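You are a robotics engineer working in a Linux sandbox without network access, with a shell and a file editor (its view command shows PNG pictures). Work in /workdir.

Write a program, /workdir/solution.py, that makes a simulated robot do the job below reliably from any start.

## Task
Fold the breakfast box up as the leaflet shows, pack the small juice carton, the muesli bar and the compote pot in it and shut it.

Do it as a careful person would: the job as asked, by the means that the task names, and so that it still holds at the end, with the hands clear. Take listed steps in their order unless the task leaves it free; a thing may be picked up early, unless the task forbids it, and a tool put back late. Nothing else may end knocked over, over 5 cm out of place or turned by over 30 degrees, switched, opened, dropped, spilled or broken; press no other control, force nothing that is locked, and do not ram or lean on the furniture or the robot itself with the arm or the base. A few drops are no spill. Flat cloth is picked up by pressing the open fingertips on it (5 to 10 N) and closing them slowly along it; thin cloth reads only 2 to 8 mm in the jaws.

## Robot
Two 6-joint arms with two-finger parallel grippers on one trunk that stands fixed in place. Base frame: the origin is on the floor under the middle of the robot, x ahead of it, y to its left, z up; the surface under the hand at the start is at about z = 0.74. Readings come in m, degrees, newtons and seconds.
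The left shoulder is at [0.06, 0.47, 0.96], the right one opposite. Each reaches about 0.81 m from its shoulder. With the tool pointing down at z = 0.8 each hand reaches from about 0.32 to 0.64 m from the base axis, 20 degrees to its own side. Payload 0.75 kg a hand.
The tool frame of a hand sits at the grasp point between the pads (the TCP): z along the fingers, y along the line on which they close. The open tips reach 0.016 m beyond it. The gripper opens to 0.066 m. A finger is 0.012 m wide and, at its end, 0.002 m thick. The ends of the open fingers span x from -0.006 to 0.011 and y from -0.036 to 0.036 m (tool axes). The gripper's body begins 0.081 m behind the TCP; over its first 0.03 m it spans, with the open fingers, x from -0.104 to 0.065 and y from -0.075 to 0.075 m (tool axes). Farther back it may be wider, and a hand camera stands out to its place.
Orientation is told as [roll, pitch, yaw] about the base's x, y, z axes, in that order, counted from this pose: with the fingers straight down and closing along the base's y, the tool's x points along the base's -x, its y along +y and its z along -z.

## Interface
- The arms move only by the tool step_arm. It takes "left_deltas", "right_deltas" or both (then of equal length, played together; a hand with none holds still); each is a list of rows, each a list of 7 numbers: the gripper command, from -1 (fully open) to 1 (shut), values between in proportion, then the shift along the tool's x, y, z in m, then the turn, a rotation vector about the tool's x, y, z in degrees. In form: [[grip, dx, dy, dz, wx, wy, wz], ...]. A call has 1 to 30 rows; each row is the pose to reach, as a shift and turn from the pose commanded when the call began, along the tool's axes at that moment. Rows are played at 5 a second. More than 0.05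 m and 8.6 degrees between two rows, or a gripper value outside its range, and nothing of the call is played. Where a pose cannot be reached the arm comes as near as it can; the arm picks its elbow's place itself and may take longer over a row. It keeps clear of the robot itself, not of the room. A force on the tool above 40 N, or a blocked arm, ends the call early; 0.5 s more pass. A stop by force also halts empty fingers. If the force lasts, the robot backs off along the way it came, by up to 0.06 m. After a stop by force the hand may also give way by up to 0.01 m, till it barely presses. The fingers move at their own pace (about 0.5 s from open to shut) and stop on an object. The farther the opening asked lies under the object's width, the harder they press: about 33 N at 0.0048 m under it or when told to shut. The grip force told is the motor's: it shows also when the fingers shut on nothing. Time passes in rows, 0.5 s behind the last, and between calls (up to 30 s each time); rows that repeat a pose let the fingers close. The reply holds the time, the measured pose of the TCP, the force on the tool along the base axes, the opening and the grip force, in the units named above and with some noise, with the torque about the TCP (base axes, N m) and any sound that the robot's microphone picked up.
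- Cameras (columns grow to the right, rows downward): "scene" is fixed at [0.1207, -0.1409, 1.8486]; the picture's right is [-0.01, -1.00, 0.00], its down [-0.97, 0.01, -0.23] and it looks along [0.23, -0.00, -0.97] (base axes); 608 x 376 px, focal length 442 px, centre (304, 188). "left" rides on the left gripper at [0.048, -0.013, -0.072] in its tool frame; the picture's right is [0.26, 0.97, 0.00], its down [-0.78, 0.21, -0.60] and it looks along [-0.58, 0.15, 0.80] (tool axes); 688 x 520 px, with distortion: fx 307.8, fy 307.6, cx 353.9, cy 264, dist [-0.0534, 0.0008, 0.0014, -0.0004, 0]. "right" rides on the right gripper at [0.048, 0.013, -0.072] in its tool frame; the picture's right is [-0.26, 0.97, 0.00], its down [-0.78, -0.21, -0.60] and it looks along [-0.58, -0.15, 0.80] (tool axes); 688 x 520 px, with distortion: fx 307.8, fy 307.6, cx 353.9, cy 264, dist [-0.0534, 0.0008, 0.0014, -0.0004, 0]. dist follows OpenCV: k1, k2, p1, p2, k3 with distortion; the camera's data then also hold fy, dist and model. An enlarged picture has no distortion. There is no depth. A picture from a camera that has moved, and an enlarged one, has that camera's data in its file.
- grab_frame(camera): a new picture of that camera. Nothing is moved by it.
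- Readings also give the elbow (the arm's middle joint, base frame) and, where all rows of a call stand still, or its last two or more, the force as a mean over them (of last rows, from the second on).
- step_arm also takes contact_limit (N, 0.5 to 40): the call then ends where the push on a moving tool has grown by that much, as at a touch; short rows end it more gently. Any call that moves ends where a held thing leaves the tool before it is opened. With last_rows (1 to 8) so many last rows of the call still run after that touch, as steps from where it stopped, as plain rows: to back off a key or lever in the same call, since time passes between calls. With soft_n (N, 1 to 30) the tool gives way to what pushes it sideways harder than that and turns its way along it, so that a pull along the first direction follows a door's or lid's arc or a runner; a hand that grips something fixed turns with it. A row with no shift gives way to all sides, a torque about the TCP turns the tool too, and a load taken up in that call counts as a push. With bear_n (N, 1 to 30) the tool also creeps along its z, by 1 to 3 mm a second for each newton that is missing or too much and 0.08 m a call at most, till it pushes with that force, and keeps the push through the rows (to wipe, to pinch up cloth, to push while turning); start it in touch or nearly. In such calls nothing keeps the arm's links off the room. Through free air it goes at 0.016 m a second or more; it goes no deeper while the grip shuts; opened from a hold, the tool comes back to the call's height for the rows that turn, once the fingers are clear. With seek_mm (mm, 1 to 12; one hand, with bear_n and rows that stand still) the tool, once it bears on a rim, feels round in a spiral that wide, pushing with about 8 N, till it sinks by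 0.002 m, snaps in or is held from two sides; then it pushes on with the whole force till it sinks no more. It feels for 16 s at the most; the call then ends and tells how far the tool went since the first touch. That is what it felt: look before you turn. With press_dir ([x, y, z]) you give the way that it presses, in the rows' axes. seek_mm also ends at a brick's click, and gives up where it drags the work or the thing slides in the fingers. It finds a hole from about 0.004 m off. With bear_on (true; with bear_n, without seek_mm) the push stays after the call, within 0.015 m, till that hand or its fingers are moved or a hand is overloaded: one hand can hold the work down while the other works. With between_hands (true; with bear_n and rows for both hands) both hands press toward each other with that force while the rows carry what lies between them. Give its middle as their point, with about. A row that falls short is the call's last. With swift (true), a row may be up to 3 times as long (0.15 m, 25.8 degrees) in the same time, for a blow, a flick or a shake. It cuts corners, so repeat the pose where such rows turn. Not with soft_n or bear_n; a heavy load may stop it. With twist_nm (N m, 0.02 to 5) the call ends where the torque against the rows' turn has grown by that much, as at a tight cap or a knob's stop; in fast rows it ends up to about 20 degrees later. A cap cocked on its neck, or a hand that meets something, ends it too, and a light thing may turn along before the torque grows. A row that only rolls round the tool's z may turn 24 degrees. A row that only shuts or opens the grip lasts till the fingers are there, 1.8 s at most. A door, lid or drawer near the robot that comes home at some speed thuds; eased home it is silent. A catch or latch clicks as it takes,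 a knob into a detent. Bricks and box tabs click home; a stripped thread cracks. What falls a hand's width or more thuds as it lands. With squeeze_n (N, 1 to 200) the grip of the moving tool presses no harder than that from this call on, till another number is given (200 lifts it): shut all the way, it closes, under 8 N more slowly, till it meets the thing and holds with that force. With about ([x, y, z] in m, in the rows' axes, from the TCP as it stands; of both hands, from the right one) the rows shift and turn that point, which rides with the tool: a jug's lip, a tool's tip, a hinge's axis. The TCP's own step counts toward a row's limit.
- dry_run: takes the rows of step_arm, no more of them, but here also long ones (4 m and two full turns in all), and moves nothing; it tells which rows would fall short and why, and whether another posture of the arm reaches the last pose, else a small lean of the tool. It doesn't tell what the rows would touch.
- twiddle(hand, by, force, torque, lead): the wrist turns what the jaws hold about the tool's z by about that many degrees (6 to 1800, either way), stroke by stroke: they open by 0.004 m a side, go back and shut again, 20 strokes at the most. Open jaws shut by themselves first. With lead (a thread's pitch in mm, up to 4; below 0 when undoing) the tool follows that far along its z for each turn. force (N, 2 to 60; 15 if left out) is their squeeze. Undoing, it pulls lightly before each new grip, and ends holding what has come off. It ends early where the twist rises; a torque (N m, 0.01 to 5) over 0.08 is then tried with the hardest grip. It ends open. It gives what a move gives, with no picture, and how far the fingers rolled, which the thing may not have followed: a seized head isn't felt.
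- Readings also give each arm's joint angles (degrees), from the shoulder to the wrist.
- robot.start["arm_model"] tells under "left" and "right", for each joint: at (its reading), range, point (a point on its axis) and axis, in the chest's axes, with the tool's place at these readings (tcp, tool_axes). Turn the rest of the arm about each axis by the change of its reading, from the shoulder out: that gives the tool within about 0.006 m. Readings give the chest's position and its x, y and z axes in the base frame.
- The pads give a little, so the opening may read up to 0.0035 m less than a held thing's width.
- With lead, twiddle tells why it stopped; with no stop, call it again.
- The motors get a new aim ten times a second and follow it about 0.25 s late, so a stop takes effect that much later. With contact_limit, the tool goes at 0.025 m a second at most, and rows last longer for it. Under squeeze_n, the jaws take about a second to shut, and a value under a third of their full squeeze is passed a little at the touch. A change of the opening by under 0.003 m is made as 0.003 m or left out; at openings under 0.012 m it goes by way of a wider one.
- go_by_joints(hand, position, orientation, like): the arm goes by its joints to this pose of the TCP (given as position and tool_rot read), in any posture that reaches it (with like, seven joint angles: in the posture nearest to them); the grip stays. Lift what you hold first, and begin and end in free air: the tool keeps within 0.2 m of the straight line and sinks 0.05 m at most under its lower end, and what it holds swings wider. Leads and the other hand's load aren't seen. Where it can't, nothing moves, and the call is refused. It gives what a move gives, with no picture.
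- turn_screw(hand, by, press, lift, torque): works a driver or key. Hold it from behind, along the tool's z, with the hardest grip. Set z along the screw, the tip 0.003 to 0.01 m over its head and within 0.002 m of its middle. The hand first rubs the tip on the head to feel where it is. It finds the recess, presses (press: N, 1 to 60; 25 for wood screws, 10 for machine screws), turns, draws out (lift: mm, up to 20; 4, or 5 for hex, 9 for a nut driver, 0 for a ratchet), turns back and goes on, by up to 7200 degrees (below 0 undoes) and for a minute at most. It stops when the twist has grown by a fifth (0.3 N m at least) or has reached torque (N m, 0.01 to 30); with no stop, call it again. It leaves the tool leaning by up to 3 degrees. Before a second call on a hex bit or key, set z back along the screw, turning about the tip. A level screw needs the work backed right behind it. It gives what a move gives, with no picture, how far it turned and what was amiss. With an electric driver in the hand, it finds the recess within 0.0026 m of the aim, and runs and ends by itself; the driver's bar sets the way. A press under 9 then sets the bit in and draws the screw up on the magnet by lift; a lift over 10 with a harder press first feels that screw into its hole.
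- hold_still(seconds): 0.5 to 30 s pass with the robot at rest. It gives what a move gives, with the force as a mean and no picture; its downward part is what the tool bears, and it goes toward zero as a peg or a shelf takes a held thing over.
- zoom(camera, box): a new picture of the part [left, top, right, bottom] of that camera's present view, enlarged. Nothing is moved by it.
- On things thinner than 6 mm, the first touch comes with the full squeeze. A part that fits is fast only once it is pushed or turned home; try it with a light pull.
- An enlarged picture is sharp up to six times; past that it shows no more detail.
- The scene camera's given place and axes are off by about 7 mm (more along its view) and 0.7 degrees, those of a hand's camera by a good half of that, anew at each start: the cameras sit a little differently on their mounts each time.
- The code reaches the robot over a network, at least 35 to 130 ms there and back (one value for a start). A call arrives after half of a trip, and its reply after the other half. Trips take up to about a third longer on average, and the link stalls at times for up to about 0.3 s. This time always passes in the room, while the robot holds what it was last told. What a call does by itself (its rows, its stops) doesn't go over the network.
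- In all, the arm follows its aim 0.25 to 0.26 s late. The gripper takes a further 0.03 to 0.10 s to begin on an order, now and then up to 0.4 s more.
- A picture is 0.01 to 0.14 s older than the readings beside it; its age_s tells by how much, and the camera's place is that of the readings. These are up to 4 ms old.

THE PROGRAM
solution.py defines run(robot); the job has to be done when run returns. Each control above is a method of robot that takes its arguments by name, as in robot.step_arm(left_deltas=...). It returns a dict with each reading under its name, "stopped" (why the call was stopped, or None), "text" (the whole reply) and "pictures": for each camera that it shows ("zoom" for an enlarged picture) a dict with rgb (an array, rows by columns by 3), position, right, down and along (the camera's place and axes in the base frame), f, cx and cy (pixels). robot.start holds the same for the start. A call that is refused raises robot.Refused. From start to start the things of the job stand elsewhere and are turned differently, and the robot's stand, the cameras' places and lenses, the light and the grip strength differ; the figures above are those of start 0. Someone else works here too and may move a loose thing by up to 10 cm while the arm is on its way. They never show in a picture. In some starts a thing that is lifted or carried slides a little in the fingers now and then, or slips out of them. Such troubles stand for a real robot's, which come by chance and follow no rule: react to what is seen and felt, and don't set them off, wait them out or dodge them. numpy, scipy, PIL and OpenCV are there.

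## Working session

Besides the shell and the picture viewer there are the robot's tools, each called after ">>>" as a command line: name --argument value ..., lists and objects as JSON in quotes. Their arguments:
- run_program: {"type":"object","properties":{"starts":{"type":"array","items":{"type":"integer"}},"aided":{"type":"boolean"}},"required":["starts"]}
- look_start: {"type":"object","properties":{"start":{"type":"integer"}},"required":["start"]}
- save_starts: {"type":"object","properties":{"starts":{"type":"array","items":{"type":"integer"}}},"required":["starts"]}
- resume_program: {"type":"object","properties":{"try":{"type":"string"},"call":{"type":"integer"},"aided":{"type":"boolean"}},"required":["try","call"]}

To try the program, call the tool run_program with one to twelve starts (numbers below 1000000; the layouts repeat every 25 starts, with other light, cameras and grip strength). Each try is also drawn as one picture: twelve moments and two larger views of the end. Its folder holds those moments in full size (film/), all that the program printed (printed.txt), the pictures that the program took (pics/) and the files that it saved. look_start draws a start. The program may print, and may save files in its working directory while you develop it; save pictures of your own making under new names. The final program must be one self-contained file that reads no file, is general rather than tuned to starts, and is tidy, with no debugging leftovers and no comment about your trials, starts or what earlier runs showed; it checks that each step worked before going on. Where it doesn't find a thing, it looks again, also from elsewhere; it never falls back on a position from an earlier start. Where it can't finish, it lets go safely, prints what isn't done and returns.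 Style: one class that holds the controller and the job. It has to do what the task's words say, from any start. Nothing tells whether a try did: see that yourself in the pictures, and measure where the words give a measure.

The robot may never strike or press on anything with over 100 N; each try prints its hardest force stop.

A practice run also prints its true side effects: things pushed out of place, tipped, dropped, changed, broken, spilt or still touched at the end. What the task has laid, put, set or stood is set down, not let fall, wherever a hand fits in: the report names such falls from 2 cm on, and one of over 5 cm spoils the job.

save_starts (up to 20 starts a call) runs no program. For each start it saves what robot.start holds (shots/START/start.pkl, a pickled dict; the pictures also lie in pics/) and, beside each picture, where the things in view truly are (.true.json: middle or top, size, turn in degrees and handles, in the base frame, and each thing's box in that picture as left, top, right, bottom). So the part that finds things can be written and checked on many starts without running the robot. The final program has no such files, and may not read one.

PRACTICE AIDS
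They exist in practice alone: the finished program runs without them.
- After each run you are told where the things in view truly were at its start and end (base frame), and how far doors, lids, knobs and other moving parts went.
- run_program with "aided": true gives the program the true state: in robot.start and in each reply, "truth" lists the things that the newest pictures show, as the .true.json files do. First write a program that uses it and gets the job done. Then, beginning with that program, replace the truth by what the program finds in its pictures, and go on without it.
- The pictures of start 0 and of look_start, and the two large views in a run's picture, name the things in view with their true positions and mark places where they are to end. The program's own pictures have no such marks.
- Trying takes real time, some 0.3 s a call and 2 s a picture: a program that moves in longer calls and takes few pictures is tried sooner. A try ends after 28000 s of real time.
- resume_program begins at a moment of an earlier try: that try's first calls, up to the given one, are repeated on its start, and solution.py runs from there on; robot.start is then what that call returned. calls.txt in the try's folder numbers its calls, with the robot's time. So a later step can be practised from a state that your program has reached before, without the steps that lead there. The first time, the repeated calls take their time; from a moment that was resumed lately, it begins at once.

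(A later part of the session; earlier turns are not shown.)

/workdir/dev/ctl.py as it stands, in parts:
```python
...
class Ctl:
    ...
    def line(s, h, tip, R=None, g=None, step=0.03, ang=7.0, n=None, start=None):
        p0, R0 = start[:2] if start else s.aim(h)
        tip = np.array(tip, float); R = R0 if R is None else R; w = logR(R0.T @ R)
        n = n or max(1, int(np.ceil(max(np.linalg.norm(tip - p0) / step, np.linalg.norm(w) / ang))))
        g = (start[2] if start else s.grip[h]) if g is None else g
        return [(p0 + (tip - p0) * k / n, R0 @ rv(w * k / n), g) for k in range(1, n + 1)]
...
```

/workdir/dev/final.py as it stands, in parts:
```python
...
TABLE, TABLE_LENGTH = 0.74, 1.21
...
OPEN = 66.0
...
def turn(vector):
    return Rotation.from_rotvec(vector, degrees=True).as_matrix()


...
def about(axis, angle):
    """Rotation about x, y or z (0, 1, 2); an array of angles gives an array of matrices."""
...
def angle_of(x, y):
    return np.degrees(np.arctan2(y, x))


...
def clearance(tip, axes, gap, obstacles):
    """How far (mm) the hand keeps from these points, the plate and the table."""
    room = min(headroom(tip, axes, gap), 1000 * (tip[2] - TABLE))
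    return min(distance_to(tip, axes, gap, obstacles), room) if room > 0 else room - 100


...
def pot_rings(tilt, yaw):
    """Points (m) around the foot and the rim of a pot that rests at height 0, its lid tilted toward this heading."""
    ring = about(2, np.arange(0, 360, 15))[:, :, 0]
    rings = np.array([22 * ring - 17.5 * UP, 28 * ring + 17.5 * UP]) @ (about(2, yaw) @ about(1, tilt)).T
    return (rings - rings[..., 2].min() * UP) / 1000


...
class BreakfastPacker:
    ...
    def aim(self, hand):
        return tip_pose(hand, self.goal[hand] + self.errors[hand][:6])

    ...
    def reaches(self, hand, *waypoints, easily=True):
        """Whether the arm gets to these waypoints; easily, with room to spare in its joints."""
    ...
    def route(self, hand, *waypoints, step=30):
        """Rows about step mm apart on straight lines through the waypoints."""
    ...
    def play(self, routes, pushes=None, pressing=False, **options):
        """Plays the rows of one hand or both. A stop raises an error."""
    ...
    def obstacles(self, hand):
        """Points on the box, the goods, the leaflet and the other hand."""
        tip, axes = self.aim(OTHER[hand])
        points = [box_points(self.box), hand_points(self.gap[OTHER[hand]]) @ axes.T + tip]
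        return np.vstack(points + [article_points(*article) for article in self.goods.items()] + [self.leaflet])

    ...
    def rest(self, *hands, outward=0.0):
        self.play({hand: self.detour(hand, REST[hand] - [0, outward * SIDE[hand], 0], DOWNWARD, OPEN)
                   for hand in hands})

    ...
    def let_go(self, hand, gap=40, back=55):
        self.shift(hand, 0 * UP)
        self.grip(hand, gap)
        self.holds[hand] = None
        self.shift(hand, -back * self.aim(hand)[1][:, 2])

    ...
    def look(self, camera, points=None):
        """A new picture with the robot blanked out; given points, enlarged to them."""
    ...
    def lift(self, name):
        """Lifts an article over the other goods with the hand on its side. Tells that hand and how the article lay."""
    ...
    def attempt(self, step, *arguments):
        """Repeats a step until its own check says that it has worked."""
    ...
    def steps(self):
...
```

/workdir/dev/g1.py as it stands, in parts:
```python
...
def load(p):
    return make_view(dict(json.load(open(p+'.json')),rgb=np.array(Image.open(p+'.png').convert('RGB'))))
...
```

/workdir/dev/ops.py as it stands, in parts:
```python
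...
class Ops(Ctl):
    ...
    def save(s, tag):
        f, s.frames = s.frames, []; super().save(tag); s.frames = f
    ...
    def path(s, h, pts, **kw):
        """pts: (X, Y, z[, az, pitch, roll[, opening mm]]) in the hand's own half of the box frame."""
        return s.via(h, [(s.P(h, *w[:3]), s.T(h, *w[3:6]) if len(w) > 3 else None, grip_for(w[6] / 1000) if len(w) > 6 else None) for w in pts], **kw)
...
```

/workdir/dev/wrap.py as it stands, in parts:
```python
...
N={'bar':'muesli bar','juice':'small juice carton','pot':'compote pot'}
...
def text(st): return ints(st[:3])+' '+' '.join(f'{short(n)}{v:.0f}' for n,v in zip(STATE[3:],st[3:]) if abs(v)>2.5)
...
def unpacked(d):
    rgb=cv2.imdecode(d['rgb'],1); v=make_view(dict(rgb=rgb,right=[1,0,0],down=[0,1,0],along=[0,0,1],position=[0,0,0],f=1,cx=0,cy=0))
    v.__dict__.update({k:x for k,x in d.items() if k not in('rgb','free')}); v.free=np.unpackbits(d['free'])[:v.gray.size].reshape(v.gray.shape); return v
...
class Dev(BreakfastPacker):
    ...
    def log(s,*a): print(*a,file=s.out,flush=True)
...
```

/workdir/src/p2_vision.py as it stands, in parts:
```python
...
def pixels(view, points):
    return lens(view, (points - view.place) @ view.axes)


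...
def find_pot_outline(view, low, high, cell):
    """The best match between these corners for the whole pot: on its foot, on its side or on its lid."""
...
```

```bash
cd /workdir/dev; cat > topple.py <<'EOF'
"""Practice: lay the pot on its side (or lid) on purpose, then let clear_goods recover."""
from wrap import *
class T(Dev):
    force=0
    def grasp_for(s,h,n,a,slant=0): return super().grasp_for(h,n,a,s.force if s.force and (slant or not a.tilt) else slant)
    def article(s,view,name,*a):
        r=super().article(view,name,*a)
        if r.tilt: s.log('A   fallen',r.tilt,r.yaw)
        return r
    def tip(s,sign):
        s.force=40*sign
        try: h,pot=s.lift('pot')
        finally: s.force=0
        tip,axes=s.grasp; yaw=pot.yaw if pot.tilt else angle_of(*-axes[:2,2]); heading=about(2,yaw)
        swing=40*sign+angle_of(-axes[2,2],-axes[:,2]@heading[:,0])
        before,after=(pot_rings(t,yaw).mean((0,1))+np.r_[pot.place,TABLE] for t in (pot.tilt,pot.tilt-swing))
        R=turn(-swing*heading[:,1]); level=(after+R@(tip-before))[2]; top=s.aim(h)[0][2]
        for _ in range(300):
            place=s.rng.uniform((0.33,-0.47),(0.62,-0.2)); turned=about(2,s.rng.uniform(-170,170))@R@axes
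            if min(np.linalg.norm(place-a.place) for a in s.goods.values())<0.1 or place[1]<s.table_ends['right'][:,1].max()+0.07: continue
            rows=s.route(h,(np.r_[place,top],turned,None),(np.r_[place,level+0.004],None,None),step=15)
            if s.reaches(h,*rows,(rows[-1][0],turned,OPEN)) and min(clearance(r[0],r[1],OPEN,s.obstacles(h)) for r in rows)>5: break
        s.play({h:rows}); s.let_go(h,OPEN,80); s.rest(h); return True
    def state(s,tag):
        s.look('scene'); t=s.true[N['pot']]; s.log('P',tag,t['centre'],t['tilt']); print(tag,t['centre'],t['tilt'])
def run(robot):
    k=int(os.path.basename(os.getcwd()).split('start')[-1]); s=T(robot); s.until=4; s.max_tries=4; s.rng=np.random.default_rng(k)
    try:
        for st in s.steps(): s.attempt(*st[1:])
        s.state('cleared')
        for n in range(3):
            s.attempt(s.tip,1)
            if n==2: s.attempt(s.tip,-1)
            s.state('toppled'); ok=s.attempt(s.clear_goods); s.state(f'after {ok}')
    except Halt: print('halt')
EOF
cd ..; printf 'import sys; sys.path.insert(0,"/workdir/dev")\nfrom topple import run\n' > solution.py
```

```text
(no output)
```

>>> run_program --starts '[515,208,222,302]' --aided true

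```text
start 515: the program ran to its end; ended at 615 s after 444 calls; force stops 0; side effects: none; picture: runs/093_start515/film.png
truly, at the start (base frame, m): breakfast box middle [0.339, -0.068, 0.741], turned -60.0 degrees; small juice carton middle [0.495, -0.282, 0.758], turned 179.0 degrees; breakfast box inside top [0.342, -0.066, 0.742], turned -60.0 degrees; muesli bar middle [0.54, 0.161, 0.751], turned 47.0 degrees; compote pot middle [0.528, -0.396, 0.757], turned -110.0 degrees; breakfast box right inner wall middle [0.437, -0.239, 0.741], turned to -0.0 degrees (shut 90.0, open 0.0); breakfast box right wall top middle [0.422, -0.212, 0.741], turned to -0.0 degrees (shut 90.0, open 0.0); breakfast box right front ear middle [0.329, -0.223, 0.741], turned to -0.0 degrees (shut 90.0, open 0.0); breakfast box right outer wall middle [0.406, -0.185, 0.741], turned to -0.0 degrees (shut 90.0, open 0.0); breakfast box left outer wall middle [0.271, 0.049, 0.741], turned to 0.0 degrees (shut 90.0, open 0.0); breakfast box left wall top middle [0.255, 0.076, 0.741], turned to -0.0 degrees (shut 90.0, open 0.0); breakfast box left inner wall middle [0.24, 0.102, 0.741], turned to -0.0 degrees (shut 90.0, open 0.0); breakfast box left back ear middle [0.348, 0.087, 0.741], turned to 0.0 degrees (shut 90.0, open 0.0); breakfast box left front ear middle [0.2, 0.001, 0.741], turned to 0.0 degrees (shut 90.0, open 0.0); breakfast box right back ear middle [0.478, -0.137, 0.741], turned to -0.0 degrees (shut 90.0, open 0.0); breakfast box back wall middle [0.415, -0.024, 0.741], turned to -0.0 degrees (shut 90.0, open 0.0)
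truly, at the end (base frame, m): breakfast box middle [0.339, -0.068, 0.741], turned -60.0 degrees; small juice carton middle [0.471, -0.452, 0.756], turned -179.0 degrees; breakfast box inside top [0.342, -0.066, 0.742], turned -60.0 degrees; muesli bar middle [0.324, 0.466, 0.749], turned 1.0 degrees; compote pot middle [0.351, -0.456, 0.757], turned 124.0 degrees; breakfast box right front ear middle [0.329, -0.223, 0.741], turned to -0.0 degrees (shut 90.0, open 0.0); breakfast box right inner wall middle [0.437, -0.239, 0.741], turned to 0.0 degrees (shut 90.0, open 0.0); breakfast box right wall top middle [0.422, -0.212, 0.741], turned to -0.0 degrees (shut 90.0, open 0.0); breakfast box right outer wall middle [0.406, -0.185, 0.741], turned to -0.0 degrees (shut 90.0, open 0.0); breakfast box right back ear middle [0.478, -0.137, 0.741], turned to 0.0 degrees (shut 90.0, open 0.0); breakfast box front wall middle [0.263, -0.112, 0.741], turned to 0.1 degrees (shut 90.0, open 0.0); breakfast box right lid wing middle [0.551, -0.084, 0.741], turned to 0.0 degrees (shut 90.0, open 0.0); breakfast box left inner wall middle [0.24, 0.102, 0.741], turned to -0.0 degrees (shut 90.0, open 0.0)
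truly, parts that move: breakfast box right inner wall turns from 90 (shut) to 0 (open) degrees: -0 at the start, -0 to -0 on the way, 0 at the end; breakfast box right wall top turns from 90 (shut) to 0 (open) degrees: -0 at the start, -0 to -0 on the way, -0 at the end; breakfast box right front ear turns from 90 (shut) to 0 (open) degrees: -0 at the start, -0 to -0 on the way, -0 at the end; breakfast box right outer wall turns from 90 (shut) to 0 (open) degrees: -0 at the start, -0 to -0 on the way, -0 at the end; breakfast box left outer wall turns from 90 (shut) to 0 (open) degrees: 0 at the start, 0 to 0 on the way, 0 at the end; breakfast box left wall top turns from 90 (shut) to 0 (open) degrees: -0 at the start, -0 to -0 on the way, -0 at the end; breakfast box left inner wall turns from 90 (shut) to 0 (open) degrees: -0 at the start, -0 to -0 on the way, -0 at the end; breakfast box left back ear turns from 90 (shut) to 0 (open) degrees: 0 at the start, 0 to 0 on the way, 0 at the end
cleared [0.342, -0.455, 0.757] 0
toppled [0.61, -0.268, 0.765] 79
after True [0.344, -0.457, 0.757] 0
toppled [0.622, -0.371, 0.766] 79
after True [0.338, -0.454, 0.757] 0
toppled [0.373, -0.263, 0.759] 176
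after True [0.351, -0.456, 0.757] 0

start 208: the program ran to its end; ended at 575 s after 399 calls; force stops 0; side effects: none; picture: runs/093_start208/film.png
truly, at the start (base frame, m): breakfast box middle [0.269, -0.105, 0.741], turned -74.0 degrees; small juice carton middle [0.612, -0.299, 0.756], turned 104.0 degrees; breakfast box inside top [0.272, -0.104, 0.742], turned -74.0 degrees; muesli bar middle [0.388, 0.269, 0.749], turned -109.0 degrees; compote pot middle [0.403, -0.304, 0.758], turned -133.0 degrees; breakfast box left back ear middle [0.316, 0.042, 0.741], turned to 0.0 degrees (shut 90.0, open 0.0); breakfast box left outer wall middle [0.232, 0.025, 0.741], turned to 0.0 degrees (shut 90.0, open 0.0); breakfast box left wall top middle [0.224, 0.055, 0.741], turned to -0.0 degrees (shut 90.0, open 0.0); breakfast box left inner wall middle [0.215, 0.084, 0.741], turned to -0.0 degrees (shut 90.0, open 0.0); breakfast box right inner wall middle [0.322, -0.295, 0.741], turned to -0.0 degrees (shut 90.0, open 0.0); breakfast box left lid wing middle [0.406, 0.057, 0.741], turned to 0.0 degrees (shut 90.0, open 0.0); breakfast box right wall top middle [0.314, -0.266, 0.741], turned to -0.0 degrees (shut 90.0, open 0.0); breakfast box left front ear middle [0.151, -0.004, 0.741], turned to 0.0 degrees (shut 90.0, open 0.0); breakfast box back wall middle [0.353, -0.082, 0.741], turned to 0.0 degrees (shut 90.0, open 0.0); breakfast box right back ear middle [0.386, -0.207, 0.741], turned to 0.0 degrees (shut 90.0, open 0.0); breakfast box right outer wall middle [0.305, -0.235, 0.741], turned to -0.0 degrees (shut 90.0, open 0.0)
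truly, at the end (base frame, m): breakfast box middle [0.268, -0.105, 0.741], turned -75.0 degrees; small juice carton middle [0.47, -0.461, 0.756], turned -1.0 degrees; breakfast box inside top [0.272, -0.104, 0.742], turned -75.0 degrees; muesli bar middle [0.332, 0.461, 0.749], turned 0.0 degrees; compote pot middle [0.351, -0.463, 0.765], turned -101.0 degrees; breakfast box right inner wall middle [0.321, -0.295, 0.741], turned to -0.0 degrees (shut 90.0, open 0.0); breakfast box right wall top middle [0.312, -0.265, 0.741], turned to 0.0 degrees (shut 90.0, open 0.0); breakfast box right outer wall middle [0.304, -0.235, 0.741], turned to -0.0 degrees (shut 90.0, open 0.0); breakfast box right back ear middle [0.385, -0.207, 0.741], turned to 0.0 degrees (shut 90.0, open 0.0); breakfast box right lid wing middle [0.469, -0.173, 0.741], turned to 0.0 degrees (shut 90.0, open 0.0); breakfast box back wall middle [0.352, -0.082, 0.741], turned to -0.0 degrees (shut 90.0, open 0.0); breakfast box lid middle [0.436, -0.059, 0.741], turned to 0.0 degrees (shut 90.0, open 0.0)
truly, parts that move: breakfast box left back ear turns from 90 (shut) to 0 (open) degrees: 0 at the start, 0 to 0 on the way, 0 at the end; breakfast box left outer wall turns from 90 (shut) to 0 (open) degrees: 0 at the start, 0 to 0 on the way, 0 at the end; breakfast box left wall top turns from 90 (shut) to 0 (open) degrees: -0 at the start, -0 to -0 on the way, -0 at the end; breakfast box left inner wall turns from 90 (shut) to 0 (open) degrees: -0 at the start, -0 to -0 on the way, -0 at the end; breakfast box right inner wall turns from 90 (shut) to 0 (open) degrees: -0 at the start, -0 to -0 on the way, -0 at the end; breakfast box left lid wing turns from 90 (shut) to 0 (open) degrees: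 0 at the start, 0 to 0 on the way, 0 at the end; breakfast box right wall top turns from 90 (shut) to 0 (open) degrees: -0 at the start, -0 to -0 on the way, 0 at the end; breakfast box left front ear turns from 90 (shut) to 0 (open) degrees: 0 at the start, 0 to 0 on the way, 0 at the end
cleared [0.337, -0.46, 0.757] 0
toppled [0.488, -0.221, 0.766] 79
after True [0.336, -0.46, 0.757] 0
toppled [0.379, -0.314, 0.767] 84
after True [0.334, -0.46, 0.757] 0
toppled [0.37, -0.301, 0.759] 180
after True [0.351, -0.463, 0.765] 79

start 222: the program ran to its end; ended at 658 s after 460 calls; force stops 0; side effects: none; picture: runs/093_start222/film.png
truly, at the start (base frame, m): breakfast box middle [0.32, 0.07, 0.741], turned -69.0 degrees; small juice carton middle [0.461, -0.308, 0.756], turned 28.0 degrees; breakfast box inside top [0.324, 0.072, 0.742], turned -69.0 degrees; muesli bar middle [0.457, 0.353, 0.749], turned -63.0 degrees; compote pot middle [0.523, -0.175, 0.757], turned 175.0 degrees; breakfast box right wall top middle [0.379, -0.085, 0.741], turned to 0.0 degrees (shut 90.0, open 0.0); breakfast box right inner wall middle [0.39, -0.114, 0.741], turned to 0.0 degrees (shut 90.0, open 0.0); breakfast box right front ear middle [0.285, -0.081, 0.741], turned to -0.0 degrees (shut 90.0, open 0.0); breakfast box right outer wall middle [0.368, -0.056, 0.741], turned to 0.0 degrees (shut 90.0, open 0.0); breakfast box right back ear middle [0.446, -0.02, 0.741], turned to 0.0 degrees (shut 90.0, open 0.0); breakfast box left back ear middle [0.355, 0.222, 0.741], turned to 0.0 degrees (shut 90.0, open 0.0); breakfast box front wall middle [0.239, 0.039, 0.741], turned to 0.0 degrees (shut 90.0, open 0.0); breakfast box left lid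 wing middle [0.442, 0.244, 0.741], turned to 0.0 degrees (shut 90.0, open 0.0); breakfast box left outer wall middle [0.272, 0.197, 0.741], turned to 0.0 degrees (shut 90.0, open 0.0); breakfast box left wall top middle [0.261, 0.226, 0.741], turned to 0.0 degrees (shut 90.0, open 0.0); breakfast box back wall middle [0.402, 0.101, 0.741], turned to -0.0 degrees (shut 90.0, open 0.0)
truly, at the end (base frame, m): breakfast box middle [0.32, 0.07, 0.741], turned -69.0 degrees; small juice carton middle [0.335, -0.461, 0.756], turned 0.0 degrees; muesli bar middle [0.335, 0.46, 0.749], turned 0.0 degrees; compote pot middle [0.463, -0.459, 0.757], turned 79.0 degrees; breakfast box left inner wall middle [0.25, 0.255, 0.741], turned to 0.0 degrees (shut 90.0, open 0.0); breakfast box left wall top middle [0.261, 0.226, 0.741], turned to 0.0 degrees (shut 90.0, open 0.0); breakfast box left back ear middle [0.355, 0.222, 0.741], turned to 0.0 degrees (shut 90.0, open 0.0); breakfast box left outer wall middle [0.272, 0.197, 0.741], turned to 0.0 degrees (shut 90.0, open 0.0); breakfast box left lid wing middle [0.442, 0.244, 0.741], turned to 0.0 degrees (shut 90.0, open 0.0); breakfast box right inner wall middle [0.39, -0.114, 0.741], turned to 0.0 degrees (shut 90.0, open 0.0); breakfast box left front ear middle [0.194, 0.161, 0.741], turned to -0.0 degrees (shut 90.0, open 0.0)
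truly, parts that move: breakfast box right wall top turns from 90 (shut) to 0 (open) degrees: 0 at the start, 0 to 0 on the way, 0 at the end; breakfast box right inner wall turns from 90 (shut) to 0 (open) degrees: 0 at the start, 0 to 0 on the way, 0 at the end; breakfast box right front ear turns from 90 (shut) to 0 (open) degrees: -0 at the start, -0 to -0 on the way, -0 at the end; breakfast box right outer wall turns from 90 (shut) to 0 (open) degrees: 0 at the start, 0 to 0 on the way, 0 at the end; breakfast box right back ear turns from 90 (shut) to 0 (open) degrees: 0 at the start, 0 to 0 on the way, 0 at the end; breakfast box left back ear turns from 90 (shut) to 0 (open) degrees: 0 at the start, 0 to 0 on the way, 0 at the end; breakfast box front wall turns from 90 (shut) to 0 (open) degrees: 0 at the start, 0 to 0 on the way, 0 at the end; breakfast box left lid wing turns from 90 (shut) to 0 (open) degrees: 0 at the start, 0 to 0 on the way, 0 at the end
cleared [0.467, -0.46, 0.757] 0
toppled [0.437, -0.268, 0.766] 79
after True [0.46, -0.46, 0.757] 0
toppled [0.461, -0.37, 0.765] 79
after True [0.462, -0.459, 0.757] 0
toppled [0.403, -0.263, 0.765] 79
after True [0.463, -0.459, 0.757] 0

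start 302: the program ran to its end; ended at 611 s after 439 calls; force stops 0; side effects: none; picture: runs/093_start302/film.png
truly, at the start (base frame, m): breakfast box middle [0.319, 0.108, 0.741], turned -57.0 degrees; small juice carton middle [0.495, -0.398, 0.756], turned 71.0 degrees; breakfast box inside top [0.323, 0.11, 0.742], turned -57.0 degrees; muesli bar middle [0.489, 0.377, 0.75], turned -97.0 degrees; compote pot middle [0.537, -0.215, 0.757], turned 0.0 degrees; breakfast box right front ear middle [0.317, -0.047, 0.741], turned to -0.0 degrees (shut 90.0, open 0.0); breakfast box right inner wall middle [0.426, -0.057, 0.741], turned to -0.0 degrees (shut 90.0, open 0.0); breakfast box right wall top middle [0.41, -0.032, 0.741], turned to -0.0 degrees (shut 90.0, open 0.0); breakfast box right outer wall middle [0.393, -0.005, 0.741], turned to -0.0 degrees (shut 90.0, open 0.0); breakfast box back wall middle [0.393, 0.156, 0.741], turned to -0.0 degrees (shut 90.0, open 0.0); breakfast box left outer wall middle [0.246, 0.222, 0.741], turned to 0.0 degrees (shut 90.0, open 0.0); breakfast box left back ear middle [0.322, 0.263, 0.741], turned to 0.0 degrees (shut 90.0, open 0.0); breakfast box left wall top middle [0.229, 0.248, 0.741], turned to -0.0 degrees (shut 90.0, open 0.0); breakfast box front wall middle [0.246, 0.061, 0.741], turned to 0.0 degrees (shut 90.0, open 0.0); breakfast box left front ear middle [0.177, 0.17, 0.741], turned to -0.0 degrees (shut 90.0, open 0.0); breakfast box left inner wall middle [0.213, 0.274, 0.741], turned to 0.0 degrees (shut 90.0, open 0.0)
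truly, at the end (base frame, m): breakfast box middle [0.319, 0.108, 0.741], turned -57.0 degrees; small juice carton middle [0.335, -0.461, 0.756], turned 1.0 degrees; breakfast box inside top [0.323, 0.11, 0.742], turned -57.0 degrees; muesli bar middle [0.332, 0.462, 0.749], turned 2.0 degrees; compote pot middle [0.466, -0.461, 0.757], turned 40.0 degrees; breakfast box left inner wall middle [0.213, 0.274, 0.741], turned to -0.0 degrees (shut 90.0, open 0.0); breakfast box left lid wing middle [0.403, 0.304, 0.741], turned to 0.0 degrees (shut 90.0, open 0.0); breakfast box left back ear middle [0.322, 0.263, 0.741], turned to 0.0 degrees (shut 90.0, open 0.0); breakfast box left wall top middle [0.229, 0.248, 0.741], turned to -0.0 degrees (shut 90.0, open 0.0); breakfast box left outer wall middle [0.246, 0.222, 0.741], turned to 0.0 degrees (shut 90.0, open 0.0); breakfast box left front ear middle [0.177, 0.17, 0.741], turned to 0.0 degrees (shut 90.0, open 0.0); breakfast box lid middle [0.466, 0.202, 0.741], turned to 0.0 degrees (shut 90.0, open 0.0); breakfast box back wall middle [0.393, 0.156, 0.741], turned to -0.0 degrees (shut 90.0, open 0.0); breakfast box tuck flap middle [0.536, 0.248, 0.741], turned to -0.0 degrees (shut 90.0, open 0.0); breakfast box right inner wall middle [0.426, -0.057, 0.741], turned to -0.0 degrees (shut 90.0, open 0.0); breakfast box right wall top middle [0.41, -0.032, 0.741], turned to -0.0 degrees (shut 90.0, open 0.0)
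truly, parts that move: breakfast box right front ear turns from 90 (shut) to 0 (open) degrees: -0 at the start, -0 to -0 on the way, 0 at the end; breakfast box right inner wall turns from 90 (shut) to 0 (open) degrees: -0 at the start, -0 to -0 on the way, -0 at the end; breakfast box right wall top turns from 90 (shut) to 0 (open) degrees: -0 at the start, -0 to -0 on the way, -0 at the end; breakfast box right outer wall turns from 90 (shut) to 0 (open) degrees: -0 at the start, -0 to -0 on the way, 0 at the end; breakfast box back wall turns from 90 (shut) to 0 (open) degrees: -0 at the start, -0 to -0 on the way, -0 at the end; breakfast box left outer wall turns from 90 (shut) to 0 (open) degrees: 0 at the start, 0 to 0 on the way, 0 at the end; breakfast box left back ear turns from 90 (shut) to 0 (open) degrees: 0 at the start, 0 to 0 on the way, 0 at the end; breakfast box left wall top turns from 90 (shut) to 0 (open) degrees: -0 at the start, -0 to -0 on the way, -0 at the end
cleared [0.465, -0.459, 0.757] 0
toppled [0.494, -0.418, 0.765] 79
after True [0.467, -0.46, 0.757] 0
toppled [0.544, -0.278, 0.766] 79
after True [0.467, -0.458, 0.757] 0
toppled [0.518, -0.361, 0.758] 180
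after True [0.466, -0.461, 0.757] 0
```

```bash
cd /workdir; grep -E "^X" runs/093_*/log.txt | cut -c1-250; tac runs/093_start208/log.txt | sed '/^P toppled/q' | tac | grep -E "^A|^#|grip|park" | cut -c1-110; grep -h -B1 "fallen" runs/093_*/log.txt | grep -E "^A [0-9]" | awk '{printf "%s:%s ", $3,$5} END {print ""}'
```

```text
runs/093_start302/log.txt:X RuntimeError stopped in row 3 (right hand): the held thing left the tool; the commanded pose is now the measured  ['clear_goods:1339', 'pick_up:1290', 'lift:1271']
runs/093_start515/log.txt:X RuntimeError the pot is not where it was seen ['clear_goods:1339', 'pick_up:1290', 'lift:1257']
runs/093_start515/log.txt:X RuntimeError the pot is not where it was seen ['clear_goods:1339', 'pick_up:1290', 'lift:1257']
#10 clear_goods  try 0 call 322 t 466
A 36 scene pot 0.75 (359,-294) ('err', '(-11,7)', '', 0.742, 180)
A   fallen 80 344
A 37 right pot 0.89 (368,-303) ('err', '(-2,-2)', '', 0.742, 180)
A   fallen 180 0
A 38 right pot 0.93 (368,-303) ('err', '(-2,-2)', '', 0.742, 180)
A   fallen 180 0
. 340 lift:28grip R(211,36,18)e(-2,-1,0)F(0,2,2)w50/9
. 346 park:16 R(354,-38,93)e(-1,-2,0)F(-4,-5,1)w50/9
. 347 park:17 R(354,-38,31)e(-1,-1,-1)F(-3,-4,4)w50/9
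. 349 park:19 R(355,-35,25)e(0,1,1)F(-2,-5,4)w50/9
. 351 let_go:2grip R(355,-35,25)e(0,0,0)F(-2,-3,-5)w66/0
A 39 right pot 0.67 (326,-468) ('err', '(-8,0)', '', 0.726, 79)
A   fallen 80 88
A 40 right pot 0.83 (326,-466) ('err', '(-8,2)', '', 0.726, 79)
A   fallen 80 352
. 363 lift:28grip R(355,-48,17)e(-2,-1,-1)F(1,2,3)w35/8
. 369 park:16 R(356,-37,93)e(1,-1,-1)F(-4,-5,1)w35/9
. 370 park:17 R(355,-36,21)e(0,0,0)F(-2,-5,4)w35/9
. 371 park:19 R(355,-36,14)e(0,0,0)F(-4,-5,7)w35/8
. 373 let_go:2grip R(355,-36,13)e(0,1,-1)F(-2,-2,3)w66/0
A 41 right pot 0.28 (316,-460) ('err', '(-17,1)', '', 0.728, 79)
A 42 right pot 0.43 (316,-460) ('err', '(-17,1)', '', 0.728, 79)
A 43 right pot 0.53 (318,-460) ('err', '(-15,1)', '', 0.728, 79)
. 386 lift:28grip R(352,-50,20)e(0,-2,-2)F(-1,1,2)w55/9
. 391 park:16 R(354,-37,67)e(0,-1,-1)F(-2,-7,0)w55/9
. 392 park:17 R(354,-38,29)e(-1,-2,-1)F(1,2,4)w55/8
. 395 park:19 R(356,-35,23)e(1,1,1)F(0,-1,4)w55/9
. 397 let_go:2grip R(356,-33,24)e(1,2,1)F(0,0,-4)w66/0
scene:0.79 right:0.59 right:0.70 scene:0.71 right:0.72 right:0.78 scene:0.72 right:0.70 right:0.84 right:0.78 right:0.82 scene:0.75 right:0.89 right:0.93 right:0.67 right:0.83 right:0.71 right:0.61 right:0.68 scene:0.60 right:0.85 right:0.87 right:0.83 right:0.77 right:0.66 right:0.60 right:0.71 scene:0.67 right:0.72 right:0.85 right:0.66 right:0.68 scene:0.80 right:0.90 right:0.91 right:0.60 right:0.73 right:0.67 scene:0.87 right:0.80 right:0.92 right:0.79 right:0.82 scene:0.81 right:0.74 right:0.82 scene:0.78 scene:0.78 scene:0.78 right:0.59 right:0.64 scene:0.74 right:0.86 right:0.86 scene:0.85 right:0.88 right:0.90 right:0.67 right:0.81 right:0.60 
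```

```bash
cd /workdir/dev; cat > vp.py <<'EOF'
import sys,glob,pickle
from wrap import *
from PIL import Image,ImageDraw
from multiprocessing import Pool
cv2.setNumThreads(1)
def one(f):
    d=pickle.load(open(f,'rb')); T=d['truth']
    if d['name']!='pot' or not T or T['tilt']<20 or d['view']['camera']=='scene': return
    v=unpacked(d['view']); r=find_pot_outline(v,*d['args']); P=np.array(T['centre']); c=pixels(v,P); h=v.focal[0]*0.065/np.linalg.norm(v.place-P); S=190
    im=Image.fromarray(np.uint8(255*(v.rgb/255)**0.7*(0.6+0.4*v.free[...,None]))).transform((S,S),Image.EXTENT,(c[0]-h,c[1]-h,c[0]+h,c[1]+h),Image.BICUBIC); D=ImageDraw.Draw(im)
    for ring,col in zip(pot_rings(r.tilt,r.yaw),('cyan','blue')):
        q=(pixels(v,ring+np.r_[r.place,TABLE])-c+h+.5)*S/2/h; D.line([tuple(x) for x in q]+[tuple(q[0])],fill=col)
    D.text((2,2),f"{f.split('start')[1][:-3]} {r.tilt} {r.yaw} {r.score:.2f}",fill='yellow'); return im
if __name__=='__main__':
    ims=[i for i in Pool(2).map(one,sorted(glob.glob(f'/workdir/runs/{sys.argv[1]}/art*.pk')),4) if i][:54]
    o=Image.new('RGB',(190*9,190*-(-len(ims)//9)))
    for i,t in enumerate(ims): o.paste(t,(i%9*190,i//9*190))
    o.save('a.png')
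EOF
python vp.py '093*'
```

```text
(no output)
```

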